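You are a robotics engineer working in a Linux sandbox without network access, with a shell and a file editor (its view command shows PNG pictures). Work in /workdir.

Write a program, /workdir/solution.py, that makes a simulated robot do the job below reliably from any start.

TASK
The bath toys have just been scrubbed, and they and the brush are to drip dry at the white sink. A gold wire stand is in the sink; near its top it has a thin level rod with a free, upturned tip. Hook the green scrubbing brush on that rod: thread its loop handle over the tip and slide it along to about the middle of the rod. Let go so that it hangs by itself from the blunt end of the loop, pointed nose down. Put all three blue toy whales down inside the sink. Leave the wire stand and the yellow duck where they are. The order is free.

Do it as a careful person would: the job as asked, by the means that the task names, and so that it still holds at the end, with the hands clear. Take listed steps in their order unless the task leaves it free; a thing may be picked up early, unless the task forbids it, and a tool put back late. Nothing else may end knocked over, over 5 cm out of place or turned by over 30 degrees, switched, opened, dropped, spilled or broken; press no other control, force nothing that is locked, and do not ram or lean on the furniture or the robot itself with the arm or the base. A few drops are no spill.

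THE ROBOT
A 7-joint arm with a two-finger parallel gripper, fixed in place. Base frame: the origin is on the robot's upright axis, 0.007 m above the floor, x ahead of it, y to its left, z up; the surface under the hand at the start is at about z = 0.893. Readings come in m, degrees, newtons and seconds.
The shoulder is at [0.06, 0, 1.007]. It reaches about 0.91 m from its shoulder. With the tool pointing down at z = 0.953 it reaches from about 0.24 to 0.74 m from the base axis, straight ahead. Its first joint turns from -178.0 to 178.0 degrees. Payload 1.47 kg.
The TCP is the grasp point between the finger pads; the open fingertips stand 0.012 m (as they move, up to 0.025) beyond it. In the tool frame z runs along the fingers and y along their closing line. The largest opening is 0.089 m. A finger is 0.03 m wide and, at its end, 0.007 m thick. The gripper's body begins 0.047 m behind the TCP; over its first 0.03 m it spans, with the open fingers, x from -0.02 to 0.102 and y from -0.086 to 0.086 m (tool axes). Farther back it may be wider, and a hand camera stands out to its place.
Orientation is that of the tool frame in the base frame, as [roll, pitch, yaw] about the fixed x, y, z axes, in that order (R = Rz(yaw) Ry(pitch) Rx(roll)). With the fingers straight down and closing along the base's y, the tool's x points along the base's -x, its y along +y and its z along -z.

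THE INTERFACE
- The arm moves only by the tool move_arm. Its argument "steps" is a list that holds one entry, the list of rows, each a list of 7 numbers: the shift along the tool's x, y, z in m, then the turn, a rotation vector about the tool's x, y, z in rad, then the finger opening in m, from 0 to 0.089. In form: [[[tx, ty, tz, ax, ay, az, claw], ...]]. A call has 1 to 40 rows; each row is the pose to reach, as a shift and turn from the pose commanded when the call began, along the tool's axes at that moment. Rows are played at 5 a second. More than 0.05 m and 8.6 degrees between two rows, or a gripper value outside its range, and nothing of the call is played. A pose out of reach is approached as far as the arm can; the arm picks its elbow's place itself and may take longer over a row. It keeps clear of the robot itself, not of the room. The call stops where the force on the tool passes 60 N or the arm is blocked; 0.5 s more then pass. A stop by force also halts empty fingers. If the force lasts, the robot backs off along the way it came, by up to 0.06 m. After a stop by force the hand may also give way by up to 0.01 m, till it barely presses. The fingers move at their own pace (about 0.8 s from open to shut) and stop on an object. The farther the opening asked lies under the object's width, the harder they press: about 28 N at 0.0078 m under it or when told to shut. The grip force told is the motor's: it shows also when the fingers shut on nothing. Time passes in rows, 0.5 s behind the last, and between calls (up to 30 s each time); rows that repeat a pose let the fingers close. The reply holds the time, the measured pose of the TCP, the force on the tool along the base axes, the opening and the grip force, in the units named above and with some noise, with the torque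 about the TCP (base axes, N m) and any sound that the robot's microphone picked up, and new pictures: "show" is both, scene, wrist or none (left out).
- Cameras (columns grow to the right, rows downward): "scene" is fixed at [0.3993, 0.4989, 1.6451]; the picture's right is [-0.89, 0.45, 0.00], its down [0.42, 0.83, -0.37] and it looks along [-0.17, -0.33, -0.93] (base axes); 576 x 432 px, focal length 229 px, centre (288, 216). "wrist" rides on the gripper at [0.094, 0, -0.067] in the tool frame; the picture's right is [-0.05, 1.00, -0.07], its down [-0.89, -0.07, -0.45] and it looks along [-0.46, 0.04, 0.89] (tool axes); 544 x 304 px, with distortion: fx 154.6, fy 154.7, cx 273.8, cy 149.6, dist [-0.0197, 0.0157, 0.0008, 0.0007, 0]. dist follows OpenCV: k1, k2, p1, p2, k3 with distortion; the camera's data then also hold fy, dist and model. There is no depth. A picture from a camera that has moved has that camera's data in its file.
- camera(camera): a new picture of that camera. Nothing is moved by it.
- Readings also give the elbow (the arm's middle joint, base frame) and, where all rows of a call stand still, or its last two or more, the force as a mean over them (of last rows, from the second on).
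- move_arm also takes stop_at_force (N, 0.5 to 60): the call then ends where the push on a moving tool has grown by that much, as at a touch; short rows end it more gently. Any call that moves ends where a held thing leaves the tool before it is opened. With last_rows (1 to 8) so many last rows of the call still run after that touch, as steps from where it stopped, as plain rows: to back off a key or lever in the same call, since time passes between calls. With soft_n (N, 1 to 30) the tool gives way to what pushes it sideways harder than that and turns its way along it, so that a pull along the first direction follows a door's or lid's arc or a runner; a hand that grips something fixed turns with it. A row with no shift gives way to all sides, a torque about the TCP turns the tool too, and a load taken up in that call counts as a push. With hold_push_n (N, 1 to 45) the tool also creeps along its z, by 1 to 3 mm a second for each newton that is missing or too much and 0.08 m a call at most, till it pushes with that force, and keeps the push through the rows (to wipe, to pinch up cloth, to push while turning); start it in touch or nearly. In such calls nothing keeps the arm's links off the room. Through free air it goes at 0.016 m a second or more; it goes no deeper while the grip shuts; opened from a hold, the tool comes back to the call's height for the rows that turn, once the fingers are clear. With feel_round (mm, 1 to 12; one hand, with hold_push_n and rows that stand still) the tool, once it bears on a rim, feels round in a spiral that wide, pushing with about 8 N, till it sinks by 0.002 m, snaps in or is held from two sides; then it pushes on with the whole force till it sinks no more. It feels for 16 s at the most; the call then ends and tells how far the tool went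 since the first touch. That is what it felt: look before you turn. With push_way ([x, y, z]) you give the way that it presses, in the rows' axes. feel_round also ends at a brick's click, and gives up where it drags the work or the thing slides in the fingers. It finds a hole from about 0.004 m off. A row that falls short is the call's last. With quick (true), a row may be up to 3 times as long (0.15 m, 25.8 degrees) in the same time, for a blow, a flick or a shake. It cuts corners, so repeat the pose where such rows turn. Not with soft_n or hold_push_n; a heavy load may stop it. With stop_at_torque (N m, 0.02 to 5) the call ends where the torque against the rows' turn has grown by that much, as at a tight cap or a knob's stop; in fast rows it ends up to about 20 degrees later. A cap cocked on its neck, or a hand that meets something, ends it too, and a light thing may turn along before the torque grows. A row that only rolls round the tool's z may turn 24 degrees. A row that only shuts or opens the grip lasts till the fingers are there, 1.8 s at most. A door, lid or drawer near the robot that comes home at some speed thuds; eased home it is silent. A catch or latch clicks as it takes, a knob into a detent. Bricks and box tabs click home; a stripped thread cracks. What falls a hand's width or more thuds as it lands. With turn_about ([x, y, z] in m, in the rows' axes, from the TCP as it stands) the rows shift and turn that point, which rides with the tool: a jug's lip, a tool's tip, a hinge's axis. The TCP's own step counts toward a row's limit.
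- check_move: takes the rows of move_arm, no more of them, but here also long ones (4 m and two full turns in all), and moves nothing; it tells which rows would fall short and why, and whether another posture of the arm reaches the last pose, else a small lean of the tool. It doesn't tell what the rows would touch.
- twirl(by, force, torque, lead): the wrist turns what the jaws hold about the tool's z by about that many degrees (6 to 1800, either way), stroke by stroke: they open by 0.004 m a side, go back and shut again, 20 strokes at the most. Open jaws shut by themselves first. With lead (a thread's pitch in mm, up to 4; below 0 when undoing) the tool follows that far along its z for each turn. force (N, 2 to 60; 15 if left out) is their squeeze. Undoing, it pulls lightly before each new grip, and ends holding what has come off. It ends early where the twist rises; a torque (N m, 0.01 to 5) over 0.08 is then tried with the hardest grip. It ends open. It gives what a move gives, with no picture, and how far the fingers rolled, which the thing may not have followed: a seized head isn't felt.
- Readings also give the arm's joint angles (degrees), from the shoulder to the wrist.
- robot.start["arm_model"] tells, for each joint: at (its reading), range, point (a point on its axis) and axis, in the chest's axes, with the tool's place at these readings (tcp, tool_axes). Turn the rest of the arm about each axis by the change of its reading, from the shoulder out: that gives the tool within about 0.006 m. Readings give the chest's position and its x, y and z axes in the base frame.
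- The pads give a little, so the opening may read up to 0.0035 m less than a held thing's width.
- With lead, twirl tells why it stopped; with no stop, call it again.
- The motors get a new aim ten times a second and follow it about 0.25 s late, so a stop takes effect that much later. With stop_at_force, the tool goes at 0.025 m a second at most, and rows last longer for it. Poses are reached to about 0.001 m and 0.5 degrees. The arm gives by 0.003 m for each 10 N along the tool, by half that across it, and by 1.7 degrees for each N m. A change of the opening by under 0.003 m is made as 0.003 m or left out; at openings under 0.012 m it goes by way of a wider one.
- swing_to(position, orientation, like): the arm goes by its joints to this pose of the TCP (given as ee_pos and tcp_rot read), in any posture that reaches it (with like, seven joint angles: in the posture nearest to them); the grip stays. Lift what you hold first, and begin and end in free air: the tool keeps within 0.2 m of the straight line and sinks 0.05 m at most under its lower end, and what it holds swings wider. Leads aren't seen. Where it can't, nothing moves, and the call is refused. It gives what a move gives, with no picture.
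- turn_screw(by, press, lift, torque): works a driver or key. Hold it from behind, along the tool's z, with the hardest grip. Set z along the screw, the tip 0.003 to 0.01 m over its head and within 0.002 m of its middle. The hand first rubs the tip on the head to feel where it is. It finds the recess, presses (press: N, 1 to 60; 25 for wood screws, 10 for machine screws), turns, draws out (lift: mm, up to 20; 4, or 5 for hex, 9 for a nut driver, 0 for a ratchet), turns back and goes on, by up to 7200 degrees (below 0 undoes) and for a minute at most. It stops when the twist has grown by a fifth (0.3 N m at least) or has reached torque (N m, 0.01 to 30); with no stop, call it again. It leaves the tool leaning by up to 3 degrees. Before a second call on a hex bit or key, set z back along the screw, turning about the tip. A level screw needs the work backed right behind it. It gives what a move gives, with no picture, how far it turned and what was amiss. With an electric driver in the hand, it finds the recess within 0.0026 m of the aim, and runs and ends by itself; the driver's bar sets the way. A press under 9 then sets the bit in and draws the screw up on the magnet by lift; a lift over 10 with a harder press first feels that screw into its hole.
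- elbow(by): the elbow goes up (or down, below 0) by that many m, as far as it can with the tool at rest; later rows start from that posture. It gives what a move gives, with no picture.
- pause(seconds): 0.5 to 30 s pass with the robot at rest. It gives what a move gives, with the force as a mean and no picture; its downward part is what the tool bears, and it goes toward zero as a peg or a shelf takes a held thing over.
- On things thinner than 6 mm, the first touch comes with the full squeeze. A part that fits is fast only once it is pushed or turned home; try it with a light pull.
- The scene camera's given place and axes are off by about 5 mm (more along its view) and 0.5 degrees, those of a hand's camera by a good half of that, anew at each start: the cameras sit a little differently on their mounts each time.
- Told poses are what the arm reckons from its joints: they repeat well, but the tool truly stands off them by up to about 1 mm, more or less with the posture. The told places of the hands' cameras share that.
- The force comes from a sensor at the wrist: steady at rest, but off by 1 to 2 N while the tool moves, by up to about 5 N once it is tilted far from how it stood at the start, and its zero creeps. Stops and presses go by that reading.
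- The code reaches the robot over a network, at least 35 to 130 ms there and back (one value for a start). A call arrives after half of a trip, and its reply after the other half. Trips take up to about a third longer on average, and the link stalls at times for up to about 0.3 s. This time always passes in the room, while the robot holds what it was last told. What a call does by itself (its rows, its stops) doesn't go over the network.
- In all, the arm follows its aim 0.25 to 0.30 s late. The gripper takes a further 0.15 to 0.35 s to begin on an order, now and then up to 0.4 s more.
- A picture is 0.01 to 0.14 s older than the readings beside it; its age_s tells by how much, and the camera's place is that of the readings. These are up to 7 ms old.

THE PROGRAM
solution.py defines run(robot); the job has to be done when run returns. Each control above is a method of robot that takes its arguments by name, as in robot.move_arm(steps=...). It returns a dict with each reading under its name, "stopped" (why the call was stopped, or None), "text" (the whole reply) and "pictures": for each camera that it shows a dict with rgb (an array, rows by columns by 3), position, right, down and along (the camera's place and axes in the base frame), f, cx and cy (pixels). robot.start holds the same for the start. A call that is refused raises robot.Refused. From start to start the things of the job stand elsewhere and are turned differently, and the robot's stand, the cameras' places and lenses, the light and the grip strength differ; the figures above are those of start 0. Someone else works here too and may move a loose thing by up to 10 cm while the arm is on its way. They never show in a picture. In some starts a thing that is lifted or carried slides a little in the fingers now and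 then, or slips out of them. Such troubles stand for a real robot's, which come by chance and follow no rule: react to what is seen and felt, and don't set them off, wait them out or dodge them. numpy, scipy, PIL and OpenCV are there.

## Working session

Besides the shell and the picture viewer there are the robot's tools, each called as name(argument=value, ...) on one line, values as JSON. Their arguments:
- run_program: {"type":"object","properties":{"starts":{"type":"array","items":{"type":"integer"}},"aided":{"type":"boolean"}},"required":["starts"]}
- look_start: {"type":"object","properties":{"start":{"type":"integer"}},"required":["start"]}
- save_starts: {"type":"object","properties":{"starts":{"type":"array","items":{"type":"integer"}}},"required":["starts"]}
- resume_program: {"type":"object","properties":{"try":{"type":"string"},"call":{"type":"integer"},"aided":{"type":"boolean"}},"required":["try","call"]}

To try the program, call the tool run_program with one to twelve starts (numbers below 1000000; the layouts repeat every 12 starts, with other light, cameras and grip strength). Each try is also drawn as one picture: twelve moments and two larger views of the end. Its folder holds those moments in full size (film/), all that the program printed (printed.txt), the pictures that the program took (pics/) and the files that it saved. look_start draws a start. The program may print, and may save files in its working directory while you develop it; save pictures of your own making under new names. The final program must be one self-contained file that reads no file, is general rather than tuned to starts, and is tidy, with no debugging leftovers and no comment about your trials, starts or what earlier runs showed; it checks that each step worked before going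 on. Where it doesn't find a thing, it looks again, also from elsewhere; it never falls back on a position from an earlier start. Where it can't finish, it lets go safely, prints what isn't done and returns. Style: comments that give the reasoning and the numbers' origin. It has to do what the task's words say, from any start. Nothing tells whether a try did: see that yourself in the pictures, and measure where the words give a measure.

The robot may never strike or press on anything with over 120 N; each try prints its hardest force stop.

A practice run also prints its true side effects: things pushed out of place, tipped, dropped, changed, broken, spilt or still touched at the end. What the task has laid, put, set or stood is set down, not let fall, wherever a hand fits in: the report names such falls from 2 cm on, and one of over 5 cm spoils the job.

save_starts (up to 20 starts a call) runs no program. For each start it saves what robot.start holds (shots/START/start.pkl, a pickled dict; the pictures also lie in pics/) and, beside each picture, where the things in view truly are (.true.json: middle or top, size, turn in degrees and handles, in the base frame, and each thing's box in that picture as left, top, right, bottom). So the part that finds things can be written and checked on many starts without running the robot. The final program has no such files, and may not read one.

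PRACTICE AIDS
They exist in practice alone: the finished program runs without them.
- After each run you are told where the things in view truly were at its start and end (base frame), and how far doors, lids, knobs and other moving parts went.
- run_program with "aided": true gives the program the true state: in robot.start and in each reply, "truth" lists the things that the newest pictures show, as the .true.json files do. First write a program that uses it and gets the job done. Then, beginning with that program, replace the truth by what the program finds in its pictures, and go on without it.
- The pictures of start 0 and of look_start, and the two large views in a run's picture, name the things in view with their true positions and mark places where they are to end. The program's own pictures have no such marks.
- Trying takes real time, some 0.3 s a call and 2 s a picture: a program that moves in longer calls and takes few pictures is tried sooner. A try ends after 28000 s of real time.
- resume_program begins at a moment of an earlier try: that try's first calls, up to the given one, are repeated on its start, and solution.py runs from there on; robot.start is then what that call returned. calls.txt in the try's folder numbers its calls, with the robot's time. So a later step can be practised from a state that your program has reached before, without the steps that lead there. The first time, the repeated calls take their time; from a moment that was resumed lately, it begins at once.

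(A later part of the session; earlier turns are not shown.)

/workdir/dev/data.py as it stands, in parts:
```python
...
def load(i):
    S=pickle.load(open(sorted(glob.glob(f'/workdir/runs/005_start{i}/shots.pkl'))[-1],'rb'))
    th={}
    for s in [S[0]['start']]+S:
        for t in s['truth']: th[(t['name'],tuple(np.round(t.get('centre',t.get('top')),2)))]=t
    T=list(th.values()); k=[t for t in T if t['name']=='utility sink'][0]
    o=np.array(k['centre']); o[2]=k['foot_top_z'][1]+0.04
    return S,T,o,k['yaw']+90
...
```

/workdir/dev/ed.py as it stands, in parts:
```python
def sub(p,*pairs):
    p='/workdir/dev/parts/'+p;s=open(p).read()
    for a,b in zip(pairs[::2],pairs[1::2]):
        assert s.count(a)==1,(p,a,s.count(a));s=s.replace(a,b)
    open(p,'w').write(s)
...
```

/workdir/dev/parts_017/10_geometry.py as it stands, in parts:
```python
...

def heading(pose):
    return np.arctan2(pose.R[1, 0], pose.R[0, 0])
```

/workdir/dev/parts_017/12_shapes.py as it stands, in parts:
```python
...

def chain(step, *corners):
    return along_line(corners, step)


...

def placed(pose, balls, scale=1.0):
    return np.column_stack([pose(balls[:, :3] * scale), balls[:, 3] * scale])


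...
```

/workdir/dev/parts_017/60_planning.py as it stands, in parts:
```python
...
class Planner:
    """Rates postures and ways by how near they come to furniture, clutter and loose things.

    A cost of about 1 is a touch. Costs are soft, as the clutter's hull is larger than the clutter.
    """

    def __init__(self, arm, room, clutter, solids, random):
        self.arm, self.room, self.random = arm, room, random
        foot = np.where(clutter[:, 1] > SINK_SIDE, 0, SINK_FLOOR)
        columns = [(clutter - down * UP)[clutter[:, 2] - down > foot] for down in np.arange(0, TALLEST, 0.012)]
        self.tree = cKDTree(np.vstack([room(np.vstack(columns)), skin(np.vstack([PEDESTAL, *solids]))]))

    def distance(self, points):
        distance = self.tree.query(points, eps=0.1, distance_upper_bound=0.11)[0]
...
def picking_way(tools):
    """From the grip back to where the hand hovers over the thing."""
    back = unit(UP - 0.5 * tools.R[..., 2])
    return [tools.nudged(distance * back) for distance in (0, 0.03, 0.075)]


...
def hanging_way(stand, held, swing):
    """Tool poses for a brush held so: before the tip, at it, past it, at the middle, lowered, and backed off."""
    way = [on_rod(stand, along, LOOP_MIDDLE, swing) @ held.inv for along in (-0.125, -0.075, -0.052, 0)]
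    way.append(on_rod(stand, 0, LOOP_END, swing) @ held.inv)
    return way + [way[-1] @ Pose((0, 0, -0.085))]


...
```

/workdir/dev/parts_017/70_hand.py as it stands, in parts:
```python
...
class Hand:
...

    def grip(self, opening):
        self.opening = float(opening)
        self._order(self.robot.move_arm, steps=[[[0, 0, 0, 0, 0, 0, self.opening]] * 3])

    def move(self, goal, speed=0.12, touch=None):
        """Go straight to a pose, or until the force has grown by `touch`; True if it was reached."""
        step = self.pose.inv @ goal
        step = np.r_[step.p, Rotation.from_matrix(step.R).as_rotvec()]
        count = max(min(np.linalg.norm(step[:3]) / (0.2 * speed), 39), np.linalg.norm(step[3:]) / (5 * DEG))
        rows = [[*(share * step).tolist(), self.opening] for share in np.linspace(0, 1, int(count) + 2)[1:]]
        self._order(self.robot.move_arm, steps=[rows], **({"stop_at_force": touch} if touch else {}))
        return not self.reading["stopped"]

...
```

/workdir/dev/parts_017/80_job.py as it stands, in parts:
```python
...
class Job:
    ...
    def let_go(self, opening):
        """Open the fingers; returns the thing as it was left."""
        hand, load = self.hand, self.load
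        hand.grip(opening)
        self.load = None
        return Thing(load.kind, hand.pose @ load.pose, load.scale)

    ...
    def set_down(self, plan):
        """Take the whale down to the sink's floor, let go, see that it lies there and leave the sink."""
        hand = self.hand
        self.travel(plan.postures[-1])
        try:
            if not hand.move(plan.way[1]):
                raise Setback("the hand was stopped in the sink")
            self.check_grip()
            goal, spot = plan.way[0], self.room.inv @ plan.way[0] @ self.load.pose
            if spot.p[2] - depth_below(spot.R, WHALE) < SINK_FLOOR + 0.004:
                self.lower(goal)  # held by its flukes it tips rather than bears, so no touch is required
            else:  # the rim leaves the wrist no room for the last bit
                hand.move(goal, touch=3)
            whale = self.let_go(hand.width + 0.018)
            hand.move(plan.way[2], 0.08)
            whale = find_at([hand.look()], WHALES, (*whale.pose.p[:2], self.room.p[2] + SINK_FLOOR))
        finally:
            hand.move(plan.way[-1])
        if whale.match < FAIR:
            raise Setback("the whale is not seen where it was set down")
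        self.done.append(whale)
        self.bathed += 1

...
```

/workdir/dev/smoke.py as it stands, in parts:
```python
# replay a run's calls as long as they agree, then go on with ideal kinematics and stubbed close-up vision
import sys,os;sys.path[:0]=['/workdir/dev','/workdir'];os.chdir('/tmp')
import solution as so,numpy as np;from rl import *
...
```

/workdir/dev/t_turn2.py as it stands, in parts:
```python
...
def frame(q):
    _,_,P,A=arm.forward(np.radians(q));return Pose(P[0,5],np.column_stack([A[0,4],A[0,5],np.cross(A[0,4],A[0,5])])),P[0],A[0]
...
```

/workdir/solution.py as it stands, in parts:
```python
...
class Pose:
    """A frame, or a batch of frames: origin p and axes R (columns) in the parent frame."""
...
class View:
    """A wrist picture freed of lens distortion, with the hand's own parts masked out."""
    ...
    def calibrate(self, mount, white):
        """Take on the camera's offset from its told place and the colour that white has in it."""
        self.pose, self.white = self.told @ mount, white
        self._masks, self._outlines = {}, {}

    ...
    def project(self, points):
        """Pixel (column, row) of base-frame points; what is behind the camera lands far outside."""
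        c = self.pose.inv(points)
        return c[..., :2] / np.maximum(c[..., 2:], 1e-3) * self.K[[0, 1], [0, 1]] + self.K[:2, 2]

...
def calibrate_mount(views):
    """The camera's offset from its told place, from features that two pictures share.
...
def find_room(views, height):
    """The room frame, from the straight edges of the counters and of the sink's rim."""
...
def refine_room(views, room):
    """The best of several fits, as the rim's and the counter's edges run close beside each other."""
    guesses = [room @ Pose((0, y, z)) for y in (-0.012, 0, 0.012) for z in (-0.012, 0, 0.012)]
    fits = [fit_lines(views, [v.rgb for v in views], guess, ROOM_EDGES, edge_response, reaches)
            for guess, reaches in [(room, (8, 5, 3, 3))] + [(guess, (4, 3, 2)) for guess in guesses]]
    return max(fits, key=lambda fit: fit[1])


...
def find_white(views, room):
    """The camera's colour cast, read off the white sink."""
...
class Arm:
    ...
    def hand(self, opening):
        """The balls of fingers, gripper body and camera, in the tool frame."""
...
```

```bash
cd /workdir && cat > /tmp/e.py <<'EOF'
import sys;sys.path.insert(0,'/workdir/dev')
from ed import *
sub('10_geometry.py','''def heading(pose):
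''','''def heading(pose):
    """The bearing of the frame's x axis."""
''')
sub('12_shapes.py','''def chain(step, *corners):
''','''def chain(step, *corners):
    """Balls about `step` apart that lead through the given ones."""
''','''def placed(pose, balls, scale=1.0):
''','''def placed(pose, balls, scale=1.0):
    """The balls of a frame, in its parent frame."""
''')
sub('60_planning.py','''Costs are soft, as the clutter's hull is larger than the clutter.
''','''Costs are soft, as the clutter's hull is larger than the clutter.
    Leaning and twisting cost far less than that, so they only choose among ways that are free.
''','''    """From the grip back to where the hand hovers over the thing."""
''','''    """From the grip back to where the fingertips hover 3 cm or more over the thing."""
''','''past it, at the middle, lowered, and backed off."""
''','''past it, at the middle, lowered, and backed off.

    The brush is 51 mm wide, so it sets out 3 cm before the tip. The fingers back off 6 cm from the bar.
    """
''')
sub('70_hand.py','''    def grip(self, opening):
''','''    def grip(self, opening):
        """Open or shut the fingers; the repeated rows cover the gripper's late start."""
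''','''        count = max(min(''','''        # A row lasts 0.2 s and may turn 8.6 degrees; a call has 40 rows at most.
        count = max(min(''')
sub('80_job.py','''self.let_go(hand.width + 0.018)
''','''self.let_go(hand.width + 0.018)  # just clear of the fins: there is little room down there
''')
EOF
python3 /tmp/e.py; sh dev/build.sh dbg && timeout 500 python3 dev/smoke.py 017_start102 | tail -3; sh dev/build.sh; awk 'length>120' solution.py; grep -n -i -E "start [0-9]|trial|debug|run [0-9]|layout|truth|open\(" solution.py; wc -l solution.py
```

```text
The brush hangs on the rod and the whales are in the sink.

1452 solution.py
```

run_program(starts=[112,113,114,115,116,117,118,119,120,121,122,123])

```text
start 112: the program ran to its end; ended at 347 s after 234 calls; force stops 0; side effects: none; picture: runs/018_start112/film.png
truly, at the start (base frame, m): scrubbing brush middle [0.621, -0.04, 0.937], turned -49.0 degrees; roll stand arm top [0.351, -0.458, 1.08], turned -118.0 degrees; toy whale middle [0.573, 0.142, 0.92], turned -107.0 degrees; utility sink middle [0.365, -0.639, 0.425], turned -129.0 degrees; toy whale middle [0.842, -0.095, 0.92], turned 53.0 degrees; toy whale middle [0.776, 0.087, 0.92], turned 7.0 degrees; sun lotion bottle flip lid middle [0.512, -0.299, 1.072], turned to -0.0 degrees (shut 0.0, open 150.0); sun lotion bottle middle [0.512, -0.299, 0.982], turned -28.0 degrees
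truly, at the end (base frame, m): scrubbing brush middle [0.661, -0.206, 0.921], turned -132.0 degrees; toy whale middle [0.195, -0.675, 0.57], turned -78.0 degrees; utility sink middle [0.365, -0.639, 0.425], turned -129.0 degrees; toy whale middle [0.237, -0.617, 0.57], turned 117.0 degrees; toy whale middle [0.173, -0.58, 0.57], turned 138.0 degrees; tap spout middle [0.491, -0.742, 1.125], turned to 0.0 degrees (shut 0.0, open 60.0)
truly, parts that move: sun lotion bottle flip lid turns from 0 (shut) to 150 (open) degrees: -0 at the start, -0 to -0 on the way, -0 at the end; tap spout turns from 0 (shut) to 60 (open) degrees: 0 at the start, 0 to 0 on the way, 0 at the end; cold tap turns from 0 (shut) to 85 (open) degrees: -0 at the start, -0 to -0 on the way, -0 at the end; hot tap turns from 0 (shut) to 85 (open) degrees: 0 at the start, 0 to 0 on the way, 0 at the end
Looking again: the brush has slipped out.
Not done: the brush does not hang at the middle of the rod.

start 113: the program ran to its end; ended at 240 s after 160 calls; force stops 0; side effects: none; picture: runs/018_start113/film.png
truly, at the start (base frame, m): scrubbing brush middle [0.515, 0.052, 0.94], turned 15.0 degrees; roll stand arm top [0.517, -0.186, 1.083], turned -105.0 degrees; toy whale middle [0.517, 0.391, 0.921], turned -95.0 degrees; utility sink middle [0.64, -0.326, 0.428], turned -94.0 degrees; toy whale middle [0.48, 0.312, 0.921], turned -101.0 degrees; toy whale middle [0.339, 0.228, 0.921], turned -168.0 degrees; saline bottle flip lid middle [0.509, 0.204, 1.005], turned to -0.0 degrees (shut 0.0, open 150.0); saline bottle middle [0.509, 0.204, 0.95], turned -162.0 degrees
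truly, at the end (base frame, m): scrubbing brush middle [0.521, -0.181, 1.028], turned 75.0 degrees; roll stand arm top [0.517, -0.186, 1.083], turned -105.0 degrees; toy whale middle [0.614, -0.44, 0.571], turned -89.0 degrees; utility sink middle [0.64, -0.326, 0.428], turned -94.0 degrees; toy whale middle [0.531, -0.38, 0.571], turned -32.0 degrees; toy whale middle [0.517, -0.451, 0.571], turned -71.0 degrees; tap spout middle [0.802, -0.336, 1.128], turned to 0.0 degrees (shut 0.0, open 60.0)
truly, parts that move: saline bottle flip lid turns from 0 (shut) to 150 (open) degrees: -0 at the start, -0 to -0 on the way, -0 at the end; tap spout turns from 0 (shut) to 60 (open) degrees: 0 at the start, 0 to 0 on the way, 0 at the end; hot tap turns from 0 (shut) to 85 (open) degrees: 0 at the start, 0 to 0 on the way, 0 at the end; cold tap turns from 0 (shut) to 85 (open) degrees: -0 at the start, -0 to -0 on the way, -0 at the end; second counter drawer slides from 0 (shut) to 390 (open) mm: 0 at the start, 0 to 0 on the way, 0 at the end
The brush hangs on the rod and the whales are in the sink.

start 114: the program ran to its end; ended at 248 s after 159 calls; force stops 0; side effects: none; picture: runs/018_start114/film.png
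truly, at the start (base frame, m): scrubbing brush middle [0.426, 0.064, 0.951], turned -75.0 degrees; roll stand arm top [0.536, -0.178, 1.094], turned -76.0 degrees; toy whale middle [0.564, 0.324, 0.935], turned -116.0 degrees; utility sink middle [0.683, -0.313, 0.439], turned -90.0 degrees; toy whale middle [0.601, 0.21, 0.935], turned -123.0 degrees; toy whale middle [0.6, 0.127, 0.935], turned -177.0 degrees; rubber duck middle [0.435, 0.401, 0.931], turned 90.0 degrees
truly, at the end (base frame, m): scrubbing brush middle [0.534, -0.173, 1.039], turned 104.0 degrees; roll stand arm top [0.536, -0.178, 1.094], turned -76.0 degrees; toy whale middle [0.606, -0.458, 0.585], turned -57.0 degrees; utility sink middle [0.683, -0.313, 0.439], turned -90.0 degrees; toy whale middle [0.507, -0.455, 0.585], turned -34.0 degrees; toy whale middle [0.579, -0.379, 0.585], turned -66.0 degrees; tap spout middle [0.846, -0.311, 1.139], turned to 0.0 degrees (shut 0.0, open 60.0)
truly, parts that move: tap spout turns from 0 (shut) to 60 (open) degrees: 0 at the start, 0 to 0 on the way, 0 at the end; hot tap turns from 0 (shut) to 85 (open) degrees: 0 at the start, 0 to 0 on the way, 0 at the end; second counter drawer slides from 0 (shut) to 390 (open) mm: 0 at the start, 0 to 0 on the way, 0 at the end
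The brush hangs on the rod and the whales are in the sink.

start 115: the program ran to its end; ended at 255 s after 162 calls; force stops 0; side effects: none; picture: runs/018_start115/film.png
truly, at the start (base frame, m): scrubbing brush middle [0.299, 0.433, 0.944], turned -27.0 degrees; roll stand arm top [0.505, 0.235, 1.087], turned -44.0 degrees; toy whale middle [0.203, 0.645, 0.928], turned 106.0 degrees; utility sink middle [0.703, 0.21, 0.432], turned -51.0 degrees; toy whale middle [0.169, 0.843, 0.928], turned -20.0 degrees; toy whale middle [0.108, 0.726, 0.928], turned 164.0 degrees; rubber duck middle [0.002, 0.689, 0.922], turned 129.0 degrees
truly, at the end (base frame, m): scrubbing brush middle [0.501, 0.24, 1.032], turned 134.0 degrees; roll stand arm top [0.505, 0.235, 1.087], turned -44.0 degrees; toy whale middle [0.738, 0.049, 0.578], turned -116.0 degrees; utility sink middle [0.703, 0.21, 0.432], turned -51.0 degrees; toy whale middle [0.676, -0.042, 0.578], turned -176.0 degrees; toy whale middle [0.674, 0.117, 0.578], turned 19.0 degrees; tap spout middle [0.83, 0.313, 1.132], turned to 0.0 degrees (shut 0.0, open 60.0)
truly, parts that move: shampoo bottle flip lid turns from 0 (shut) to 150 (open) degrees: -0 at the start, -0 to -0 on the way, -0 at the end; tap spout turns from 0 (shut) to 60 (open) degrees: 0 at the start, 0 to 0 on the way, 0 at the end; hot tap turns from 0 (shut) to 85 (open) degrees: 0 at the start, 0 to 0 on the way, 0 at the end
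The brush hangs on the rod and the whales are in the sink.

start 116: the program ran to its end; ended at 235 s after 160 calls; force stops 0; side effects: none; picture: runs/018_start116/film.png
truly, at the start (base frame, m): scrubbing brush middle [0.573, 0.051, 0.947], turned 38.0 degrees; roll stand arm top [0.478, -0.162, 1.089], turned -88.0 degrees; toy whale middle [0.514, 0.364, 0.929], turned -96.0 degrees; utility sink middle [0.608, -0.325, 0.435], turned -95.0 degrees; toy whale middle [0.578, 0.503, 0.929], turned 11.0 degrees; toy whale middle [0.634, 0.304, 0.929], turned 0.0 degrees
truly, at the end (base frame, m): scrubbing brush middle [0.478, -0.156, 1.034], turned 91.0 degrees; roll stand arm top [0.478, -0.162, 1.089], turned -88.0 degrees; toy whale middle [0.517, -0.467, 0.579], turned -86.0 degrees; utility sink middle [0.608, -0.325, 0.435], turned -95.0 degrees; toy whale middle [0.432, -0.394, 0.579], turned 127.0 degrees; toy whale middle [0.53, -0.393, 0.579], turned -50.0 degrees; tap spout middle [0.77, -0.34, 1.135], turned to 0.0 degrees (shut 0.0, open 60.0)
truly, parts that move: tap spout turns from 0 (shut) to 60 (open) degrees: 0 at the start, 0 to 0 on the way, 0 at the end; hand soap pump slides from 0 (shut) to 12 (open) mm: -0 at the start, -0 to -0 on the way, -0 at the end; hot tap turns from 0 (shut) to 85 (open) degrees: 0 at the start, 0 to 0 on the way, 0 at the end; cold tap turns from 0 (shut) to 85 (open) degrees: -0 at the start, -0 to -0 on the way, -0 at the end; second counter drawer slides from 0 (shut) to 390 (open) mm: 0 at the start, 0 to 0 on the way, 0 at the end
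The brush hangs on the rod and the whales are in the sink.

start 117: the program ran to its end; ended at 251 s after 161 calls; force stops 0; side effects: none; picture: runs/018_start117/film.png
truly, at the start (base frame, m): scrubbing brush middle [0.443, 0.229, 0.933], turned 145.0 degrees; roll stand arm top [0.485, -0.191, 1.075], turned -85.0 degrees; toy whale middle [0.546, 0.496, 0.917], turned -95.0 degrees; utility sink middle [0.613, -0.355, 0.421], turned -96.0 degrees; toy whale middle [0.582, 0.355, 0.917], turned -85.0 degrees; toy whale middle [0.405, 0.471, 0.917], turned -125.0 degrees; laundry capsule middle [0.705, 0.102, 0.905], turned 77.0 degrees; laundry capsule middle [0.709, 0.147, 0.905], turned 79.0 degrees; laundry capsule middle [0.714, 0.192, 0.905], turned 79.0 degrees; laundry capsule middle [0.75, 0.098, 0.905], turned 88.0 degrees; laundry capsule middle [0.719, 0.237, 0.905], turned 83.0 degrees
truly, at the end (base frame, m): scrubbing brush middle [0.485, -0.185, 1.021], turned 95.0 degrees; roll stand arm top [0.485, -0.191, 1.075], turned -85.0 degrees; toy whale middle [0.614, -0.496, 0.567], turned -169.0 degrees; utility sink middle [0.613, -0.355, 0.421], turned -96.0 degrees; toy whale middle [0.526, -0.478, 0.567], turned -44.0 degrees; toy whale middle [0.514, -0.401, 0.567], turned -35.0 degrees; tap spout middle [0.775, -0.372, 1.121], turned to 0.0 degrees (shut 0.0, open 60.0)
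truly, parts that move: tap spout turns from 0 (shut) to 60 (open) degrees: 0 at the start, 0 to 0 on the way, 0 at the end; hand soap pump slides from 0 (shut) to 12 (open) mm: -0 at the start, -0 to -0 on the way, -0 at the end; shower gel bottle flip lid turns from 0 (shut) to 150 (open) degrees: -0 at the start, -0 to -0 on the way, -0 at the end; hot tap turns from 0 (shut) to 85 (open) degrees: 0 at the start, 0 to 0 on the way, 0 at the end; second counter drawer slides from 0 (shut) to 390 (open) mm: 0 at the start, 0 to 0 on the way, 0 at the end
The brush hangs on the rod and the whales are in the sink.

start 118: the program ran to its end; ended at 341 s after 164 calls; force stops 0; side effects: none; picture: runs/018_start118/film.png
truly, at the start (base frame, m): scrubbing brush middle [0.539, -0.026, 0.937], turned 155.0 degrees; roll stand arm top [0.467, -0.403, 1.08], turned -103.0 degrees; toy whale middle [0.334, 0.102, 0.918], turned 91.0 degrees; utility sink middle [0.579, -0.549, 0.426], turned -96.0 degrees; toy whale middle [0.565, 0.318, 0.918], turned 78.0 degrees; toy whale middle [0.686, 0.355, 0.918], turned -2.0 degrees; hand lotion pump middle [0.475, 0.123, 1.059], slid to -0.0 (shut 0.0, open 0.012); hand lotion bottle middle [0.48, 0.127, 0.961], turned -49.0 degrees
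truly, at the end (base frame, m): scrubbing brush middle [0.467, -0.397, 1.025], turned 78.0 degrees; toy whale middle [0.398, -0.725, 0.566], turned -98.0 degrees; utility sink middle [0.579, -0.549, 0.426], turned -96.0 degrees; toy whale middle [0.404, -0.51, 0.564], turned 113.0 degrees; toy whale middle [0.451, -0.683, 0.563], turned -14.0 degrees; tap spout middle [0.74, -0.567, 1.126], turned to 0.0 degrees (shut 0.0, open 60.0)
truly, parts that move: hand lotion pump slides from 0 (shut) to 12 (open) mm: -0 at the start, -0 to -0 on the way, -0 at the end; toilet gel bottle flip lid turns from 0 (shut) to 150 (open) degrees: -0 at the start, -0 to -0 on the way, -0 at the end; tap spout turns from 0 (shut) to 60 (open) degrees: 0 at the start, 0 to 0 on the way, 0 at the end; hand soap pump slides from 0 (shut) to 12 (open) mm: -0 at the start, -0 to -0 on the way, -0 at the end; hot tap turns from 0 (shut) to 85 (open) degrees: 0 at the start, 0 to 0 on the way, 0 at the end; washing machine soap drawer slides from 0 (shut) to 200 (open) mm: 0 at the start, 0 to 0 on the way, 0 at the end; washing machine program dial turns from 0 (shut) to 315 (open) degrees: -0 at the start, -0 to -0 on the way, -0 at the end; sun lotion bottle flip lid turns from 0 (shut) to 150 (open) degrees: -0 at the start, -0 to -0 on the way, -0 at the end
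The brush hangs on the rod and the whales are in the sink.

start 119: the program ran to its end; ended at 239 s after 163 calls; force stops 0; side effects: none; picture: runs/018_start119/film.png
truly, at the start (base frame, m): scrubbing brush middle [0.616, 0.127, 0.948], turned 100.0 degrees; roll stand arm top [0.568, -0.148, 1.09], turned -81.0 degrees; toy whale middle [0.547, 0.25, 0.931], turned -155.0 degrees; utility sink middle [0.697, -0.275, 0.436], turned -88.0 degrees; toy whale middle [0.529, 0.4, 0.931], turned -21.0 degrees; toy whale middle [0.406, 0.267, 0.931], turned 123.0 degrees; shower gel bottle flip lid middle [0.458, 0.11, 1.093], turned to -0.0 degrees (shut 0.0, open 150.0); shower gel bottle middle [0.458, 0.11, 0.998], turned -153.0 degrees; tap spout middle [0.86, -0.269, 1.136], turned to 0.0 degrees (shut 0.0, open 60.0); laundry capsule middle [0.72, 0.188, 0.92], turned 85.0 degrees
truly, at the end (base frame, m): scrubbing brush middle [0.568, -0.142, 1.036], turned 99.0 degrees; roll stand arm top [0.568, -0.148, 1.09], turned -81.0 degrees; toy whale middle [0.517, -0.41, 0.581], turned 116.0 degrees; utility sink middle [0.697, -0.275, 0.436], turned -88.0 degrees; toy whale middle [0.686, -0.377, 0.581], turned 119.0 degrees; toy whale middle [0.606, -0.376, 0.581], turned -7.0 degrees; tap spout middle [0.86, -0.269, 1.136], turned to 0.0 degrees (shut 0.0, open 60.0)
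truly, parts that move: shower gel bottle flip lid turns from 0 (shut) to 150 (open) degrees: -0 at the start, -0 to -0 on the way, -0 at the end; tap spout turns from 0 (shut) to 60 (open) degrees: 0 at the start, 0 to 0 on the way, 0 at the end; self tan bottle flip lid turns from 0 (shut) to 150 (open) degrees: -0 at the start, -0 to -0 on the way, -0 at the end; serum bottle flip lid turns from 0 (shut) to 150 (open) degrees: -0 at the start, -0 to -0 on the way, -0 at the end; hot tap turns from 0 (shut) to 85 (open) degrees: 0 at the start, 0 to 0 on the way, 0 at the end; cold tap turns from 0 (shut) to 85 (open) degrees: -0 at the start, -0 to -0 on the way, -0 at the end; second counter drawer slides from 0 (shut) to 390 (open) mm: 0 at the start, 0 to 0 on the way, 0 at the end
The brush hangs on the rod and the whales are in the sink.

start 120: the program ran to its end; ended at 261 s after 163 calls; force stops 0; side effects: none; picture: runs/018_start120/film.png
truly, at the start (base frame, m): scrubbing brush middle [0.359, 0.14, 0.935], turned 82.0 degrees; roll stand arm top [0.518, -0.125, 1.078], turned -86.0 degrees; toy whale middle [0.351, 0.616, 0.918], turned -67.0 degrees; utility sink middle [0.653, -0.251, 0.423], turned -83.0 degrees; toy whale middle [0.548, 0.222, 0.918], turned 127.0 degrees; toy whale middle [0.527, 0.497, 0.918], turned -70.0 degrees; shower gel bottle flip lid middle [0.274, 0.329, 1.08], turned to -0.0 degrees (shut 0.0, open 150.0); shower gel bottle middle [0.274, 0.329, 0.985], turned 128.0 degrees
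truly, at the end (base frame, m): scrubbing brush middle [0.518, -0.119, 1.023], turned 93.0 degrees; roll stand arm top [0.518, -0.125, 1.078], turned -86.0 degrees; toy whale middle [0.505, -0.367, 0.568], turned -36.0 degrees; utility sink middle [0.653, -0.251, 0.423], turned -83.0 degrees; toy whale middle [0.578, -0.352, 0.568], turned -157.0 degrees; toy whale middle [0.534, -0.431, 0.568], turned 141.0 degrees; tap spout middle [0.815, -0.232, 1.123], turned to 0.0 degrees (shut 0.0, open 60.0)
truly, parts that move: shower gel bottle flip lid turns from 0 (shut) to 150 (open) degrees: -0 at the start, -0 to -0 on the way, -0 at the end; tap spout turns from 0 (shut) to 60 (open) degrees: 0 at the start, 0 to 0 on the way, 0 at the end; hot tap turns from 0 (shut) to 85 (open) degrees: 0 at the start, 0 to 0 on the way, 0 at the end; hand soap pump slides from 0 (shut) to 12 (open) mm: -0 at the start, -0 to -0 on the way, -0 at the end; cold tap turns from 0 (shut) to 85 (open) degrees: -0 at the start, -0 to -0 on the way, -0 at the end; second counter drawer slides from 0 (shut) to 390 (open) mm: 0 at the start, 0 to 0 on the way, 0 at the end
The brush hangs on the rod and the whales are in the sink.

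start 121: the program ran to its end; ended at 259 s after 164 calls; force stops 0; side effects: none; picture: runs/018_start121/film.png
truly, at the start (base frame, m): scrubbing brush middle [0.601, 0.104, 0.944], turned 93.0 degrees; roll stand arm top [0.542, -0.164, 1.086], turned -71.0 degrees; toy whale middle [0.511, 0.395, 0.928], turned 117.0 degrees; utility sink middle [0.693, -0.304, 0.432], turned -87.0 degrees; toy whale middle [0.531, 0.242, 0.928], turned 12.0 degrees; toy whale middle [0.575, 0.54, 0.928], turned 95.0 degrees; travel wash bottle flip lid middle [0.364, 0.171, 1.07], turned to -0.0 degrees (shut 0.0, open 150.0); travel wash bottle middle [0.364, 0.171, 0.984], turned -169.0 degrees
truly, at the end (base frame, m): scrubbing brush middle [0.54, -0.158, 1.032], turned 108.0 degrees; roll stand arm top [0.542, -0.164, 1.086], turned -71.0 degrees; toy whale middle [0.568, -0.447, 0.578], turned 116.0 degrees; utility sink middle [0.693, -0.304, 0.432], turned -87.0 degrees; toy whale middle [0.53, -0.371, 0.578], turned 68.0 degrees; toy whale middle [0.67, -0.409, 0.578], turned -30.0 degrees; tap spout middle [0.855, -0.296, 1.132], turned to 0.0 degrees (shut 0.0, open 60.0)
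truly, parts that move: travel wash bottle flip lid turns from 0 (shut) to 150 (open) degrees: -0 at the start, -0 to -0 on the way, -0 at the end; tap spout turns from 0 (shut) to 60 (open) degrees: 0 at the start, 0 to 0 on the way, 0 at the end; hand soap pump slides from 0 (shut) to 12 (open) mm: -0 at the start, -0 to -0 on the way, -0 at the end; hot tap turns from 0 (shut) to 85 (open) degrees: 0 at the start, 0 to 0 on the way, 0 at the end; cold tap turns from 0 (shut) to 85 (open) degrees: -0 at the start, -0 to -0 on the way, -0 at the end; second counter drawer slides from 0 (shut) to 390 (open) mm: 0 at the start, 0 to 0 on the way, 0 at the end
The brush hangs on the rod and the whales are in the sink.

start 122: the program ran to its end; ended at 259 s after 164 calls; force stops 0; side effects: none; picture: runs/018_start122/film.png
truly, at the start (base frame, m): scrubbing brush middle [0.47, 0.209, 0.94], turned 138.0 degrees; roll stand arm top [0.5, -0.152, 1.082], turned -72.0 degrees; toy whale middle [0.296, 0.299, 0.923], turned 132.0 degrees; utility sink middle [0.644, -0.264, 0.428], turned -85.0 degrees; toy whale middle [0.427, 0.402, 0.923], turned 49.0 degrees; toy whale middle [0.529, 0.422, 0.923], turned 94.0 degrees; tap spout middle [0.806, -0.249, 1.128], turned to 0.0 degrees (shut 0.0, open 60.0)
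truly, at the end (base frame, m): scrubbing brush middle [0.499, -0.145, 1.028], turned 107.0 degrees; roll stand arm top [0.5, -0.15, 1.082], turned -72.0 degrees; toy whale middle [0.6, -0.398, 0.573], turned 86.0 degrees; utility sink middle [0.644, -0.264, 0.428], turned -85.0 degrees; toy whale middle [0.517, -0.37, 0.573], turned -65.0 degrees; toy whale middle [0.681, -0.354, 0.573], turned 93.0 degrees; tap spout middle [0.806, -0.249, 1.128], turned to 0.0 degrees (shut 0.0, open 60.0)
truly, parts that move: tap spout turns from 0 (shut) to 60 (open) degrees: 0 at the start, 0 to 0 on the way, 0 at the end; hot tap turns from 0 (shut) to 85 (open) degrees: 0 at the start, 0 to 0 on the way, 0 at the end; cold tap turns from 0 (shut) to 85 (open) degrees: -0 at the start, -0 to -0 on the way, -0 at the end; hand soap pump slides from 0 (shut) to 12 (open) mm: -0 at the start, -0 to -0 on the way, -0 at the end
The brush hangs on the rod and the whales are in the sink.

start 123: the program ran to its end; ended at 319 s after 199 calls; force stops 0; side effects: none; picture: runs/018_start123/film.png
truly, at the start (base frame, m): scrubbing brush middle [0.466, 0.088, 0.932], turned -72.0 degrees; roll stand arm top [0.474, -0.139, 1.075], turned -72.0 degrees; toy whale middle [0.327, 0.159, 0.915], turned 123.0 degrees; utility sink middle [0.617, -0.28, 0.42], turned -92.0 degrees; toy whale middle [0.328, 0.599, 0.915], turned 112.0 degrees; toy whale middle [0.539, 0.388, 0.915], turned -123.0 degrees; sun lotion bottle flip lid middle [0.361, 0.428, 1.067], turned to -0.0 degrees (shut 0.0, open 150.0); sun lotion bottle middle [0.361, 0.428, 0.977], turned 140.0 degrees
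truly, at the end (base frame, m): scrubbing brush middle [0.472, -0.134, 1.02], turned 108.0 degrees; roll stand arm top [0.474, -0.139, 1.075], turned -72.0 degrees; toy whale middle [0.555, -0.361, 0.565], turned -40.0 degrees; utility sink middle [0.617, -0.28, 0.42], turned -92.0 degrees; toy whale middle [0.453, -0.423, 0.565], turned -40.0 degrees; toy whale middle [0.54, -0.46, 0.565], turned 120.0 degrees; tap spout middle [0.78, -0.286, 1.12], turned to 0.0 degrees (shut 0.0, open 60.0); measuring jug middle [0.588, -0.729, 0.964], turned -152.0 degrees
truly, parts that move: sun lotion bottle flip lid turns from 0 (shut) to 150 (open) degrees: -0 at the start, -0 to -0 on the way, -0 at the end; tap spout turns from 0 (shut) to 60 (open) degrees: 0 at the start, 0 to 0 on the way, 0 at the end; hot tap turns from 0 (shut) to 85 (open) degrees: 0 at the start, 0 to 0 on the way, 0 at the end; hand soap pump slides from 0 (shut) to 12 (open) mm: -0 at the start, -0 to -0 on the way, -0 at the end; cold tap turns from 0 (shut) to 85 (open) degrees: -0 at the start, -0 to -0 on the way, -0 at the end
Looking again: the brush is not where it was.
The brush hangs on the rod and the whales are in the sink.
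```

View /workdir/runs/018_start112/film.png

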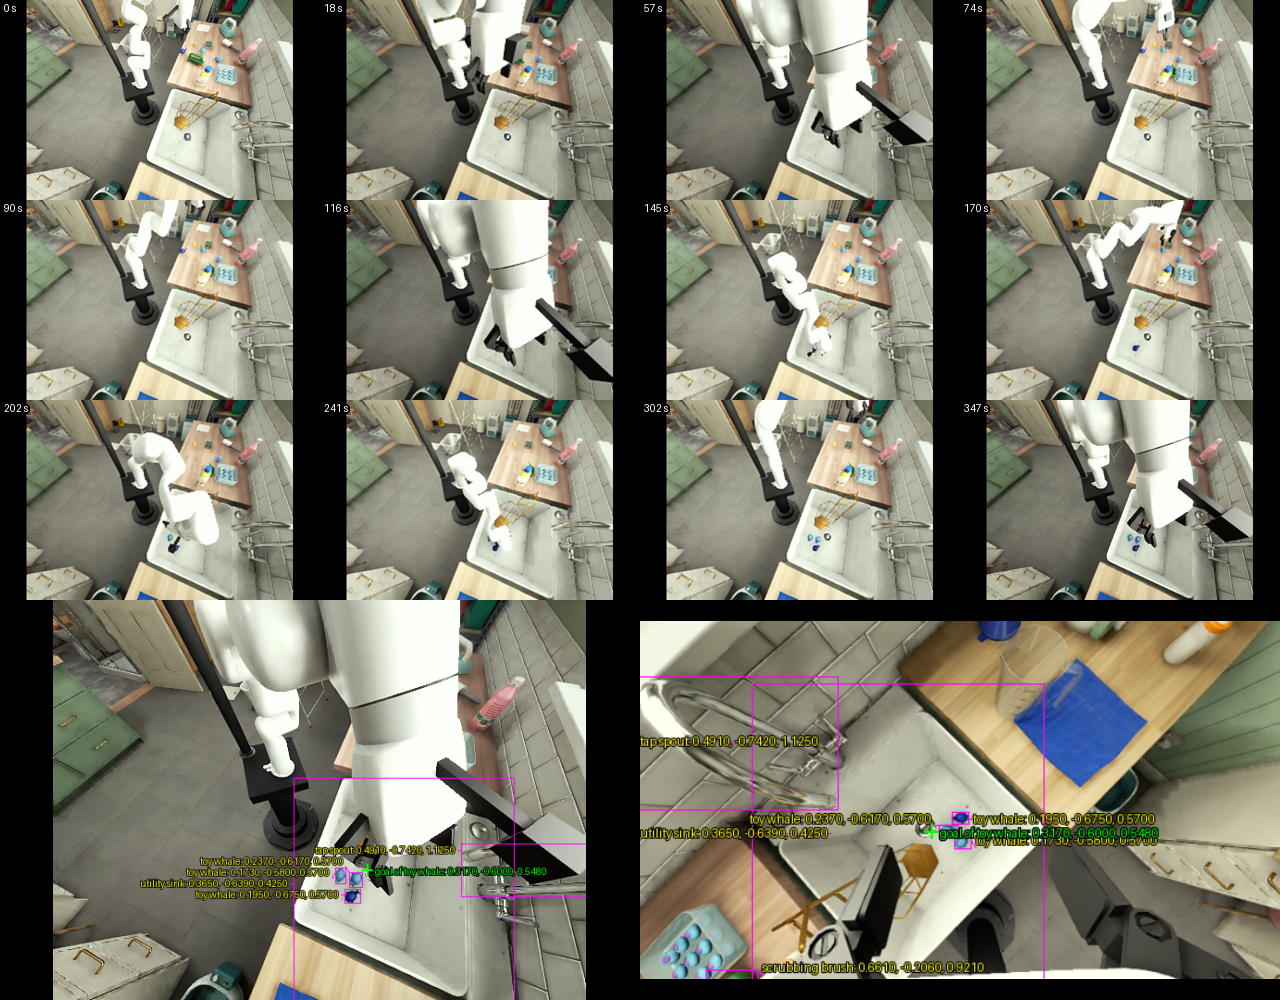

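```bash
cd /workdir && cp -r dev/parts dev/parts_018 && cp solution.py dev/solution_018.py; sed -n 44,58p runs/018_start112/calls.txt | cut -c1-200; ls runs/018_start112/pics | grep png | sed -n 18,45p | tr '\n' ' '; ls runs/018_start112 runs/018_start112/film
```

```text
44 65.4 s move_arm
45 65.5 s camera
46 67.4 s move_arm
47 67.5 s camera
48 69.9 s move_arm
49 71.5 s move_arm
50 73.6 s swing_to
51 74.8 s move_arm
52 76.6 s swing_to
53 78.7 s swing_to
54 80.9 s move_arm
55 81.8 s swing_to
56 81.9 s camera
57 83.8 s swing_to
58 84.0 s camera
038_wrist.png 040_wrist.png 042_wrist.png 049_wrist.png 051_wrist.png 053_wrist.png 056_wrist.png 067_wrist.png 070_wrist.png 072_wrist.png 074_wrist.png 076_wrist.png 079_wrist.png 082_wrist.png 084_wrist.png 086_wrist.png 088_wrist.png 091_wrist.png 093_wrist.png 095_wrist.png 100_wrist.png 102_wrist.png 105_wrist.png 107_wrist.png 122_wrist.png 129_wrist.png 132_wrist.png 134_wrist.png runs/018_start112:
calls.txt
film
film.png
pics
printed.txt
solution.py

runs/018_start112/film:
00_0s.png
01_18s.png
02_57s.png
03_74s.png
04_90s.png
05_116s.png
06_145s.png
07_170s.png
08_202s.png
09_241s.png
10_302s.png
11_347s.png
```

```bash
cd /workdir && cat runs/018_start112/pics/076_wrist.json | head -c 900; echo; cat > dev/rp.py <<'EOF'
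# views of a plain run from its pics/*.json (no calls.pkl): list of View
import sys,glob,json,cv2,numpy as np;import solution as so
def picviews(run):
    F=sorted(glob.glob(f'/workdir/runs/{run}/pics/*_wrist.png'));V=[]
    camR=np.array([[-0.05,1,-0.07],[-0.89,-0.07,-0.45],[-0.46,0.04,0.89]]).T;cam=so.Pose((0.094,0,-0.067),so.Rotation.from_matrix(camR).as_matrix())
    for f in F[1:]:
        p=json.load(open(f[:-3]+'json'));p['rgb']=cv2.imread(f)[:,:,::-1].copy()
        told=so.Pose(p['position'],np.column_stack([p[k] for k in('right','down','along')]));V.append(so.View(p,told@cam.inv,0.089,so.Pose(),np.ones(3,np.float32)))
    S=V[1:18];m=so.calibrate_mount(S);room=so.find_room(S,0.9);w=so.find_white(S,room)
    for v in V:v.calibrate(m,w)
    return V,so.refine_room(S,room)[0]
EOF
cat > /tmp/t.py <<'EOF'
import sys,pickle;sys.path[:0]=['/workdir','/workdir/dev']
from solution import *;from rp import *;from show import show
V,room=picviews('018_start112');S=V[22:35];pickle.dump((S,room),open('/tmp/s112.pkl','wb'))
ims=[]
for v in S:
    c=v.project(np.array([0.661,-0.206,0.921])).astype(int)
    if 0<c[0]<544 and 0<c[1]<304:
        x0,y0=np.clip(c[0]-45,0,544-90),np.clip(c[1]-45,0,304-90);ims.append(cv2.resize(v.rgb[y0:y0+90,x0:x0+90,::-1],None,fx=3,fy=3,interpolation=cv2.INTER_CUBIC))
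ims=(ims+[0*ims[0]]*10)[:10]
cv2.imwrite('/workdir/v/m.png',np.vstack([np.hstack(ims[:5]),np.hstack(ims[5:])]))
EOF
python3 /tmp/t.py
```

```text
{"position": [0.4639, 0.0227, 1.3341], "right": [0.2444, 0.9677, 0.0615], "down": [0.7182, -0.2233, 0.659], "along": [0.6515, -0.1169, -0.7496], "f": 161.7, "cx": 271.6, "cy": 155.2, "fy": 161.6, "dist": [0.009, -0.0051, 0.0002, 0.0023, 0], "model": "radial", "age_s": 0.021}
```

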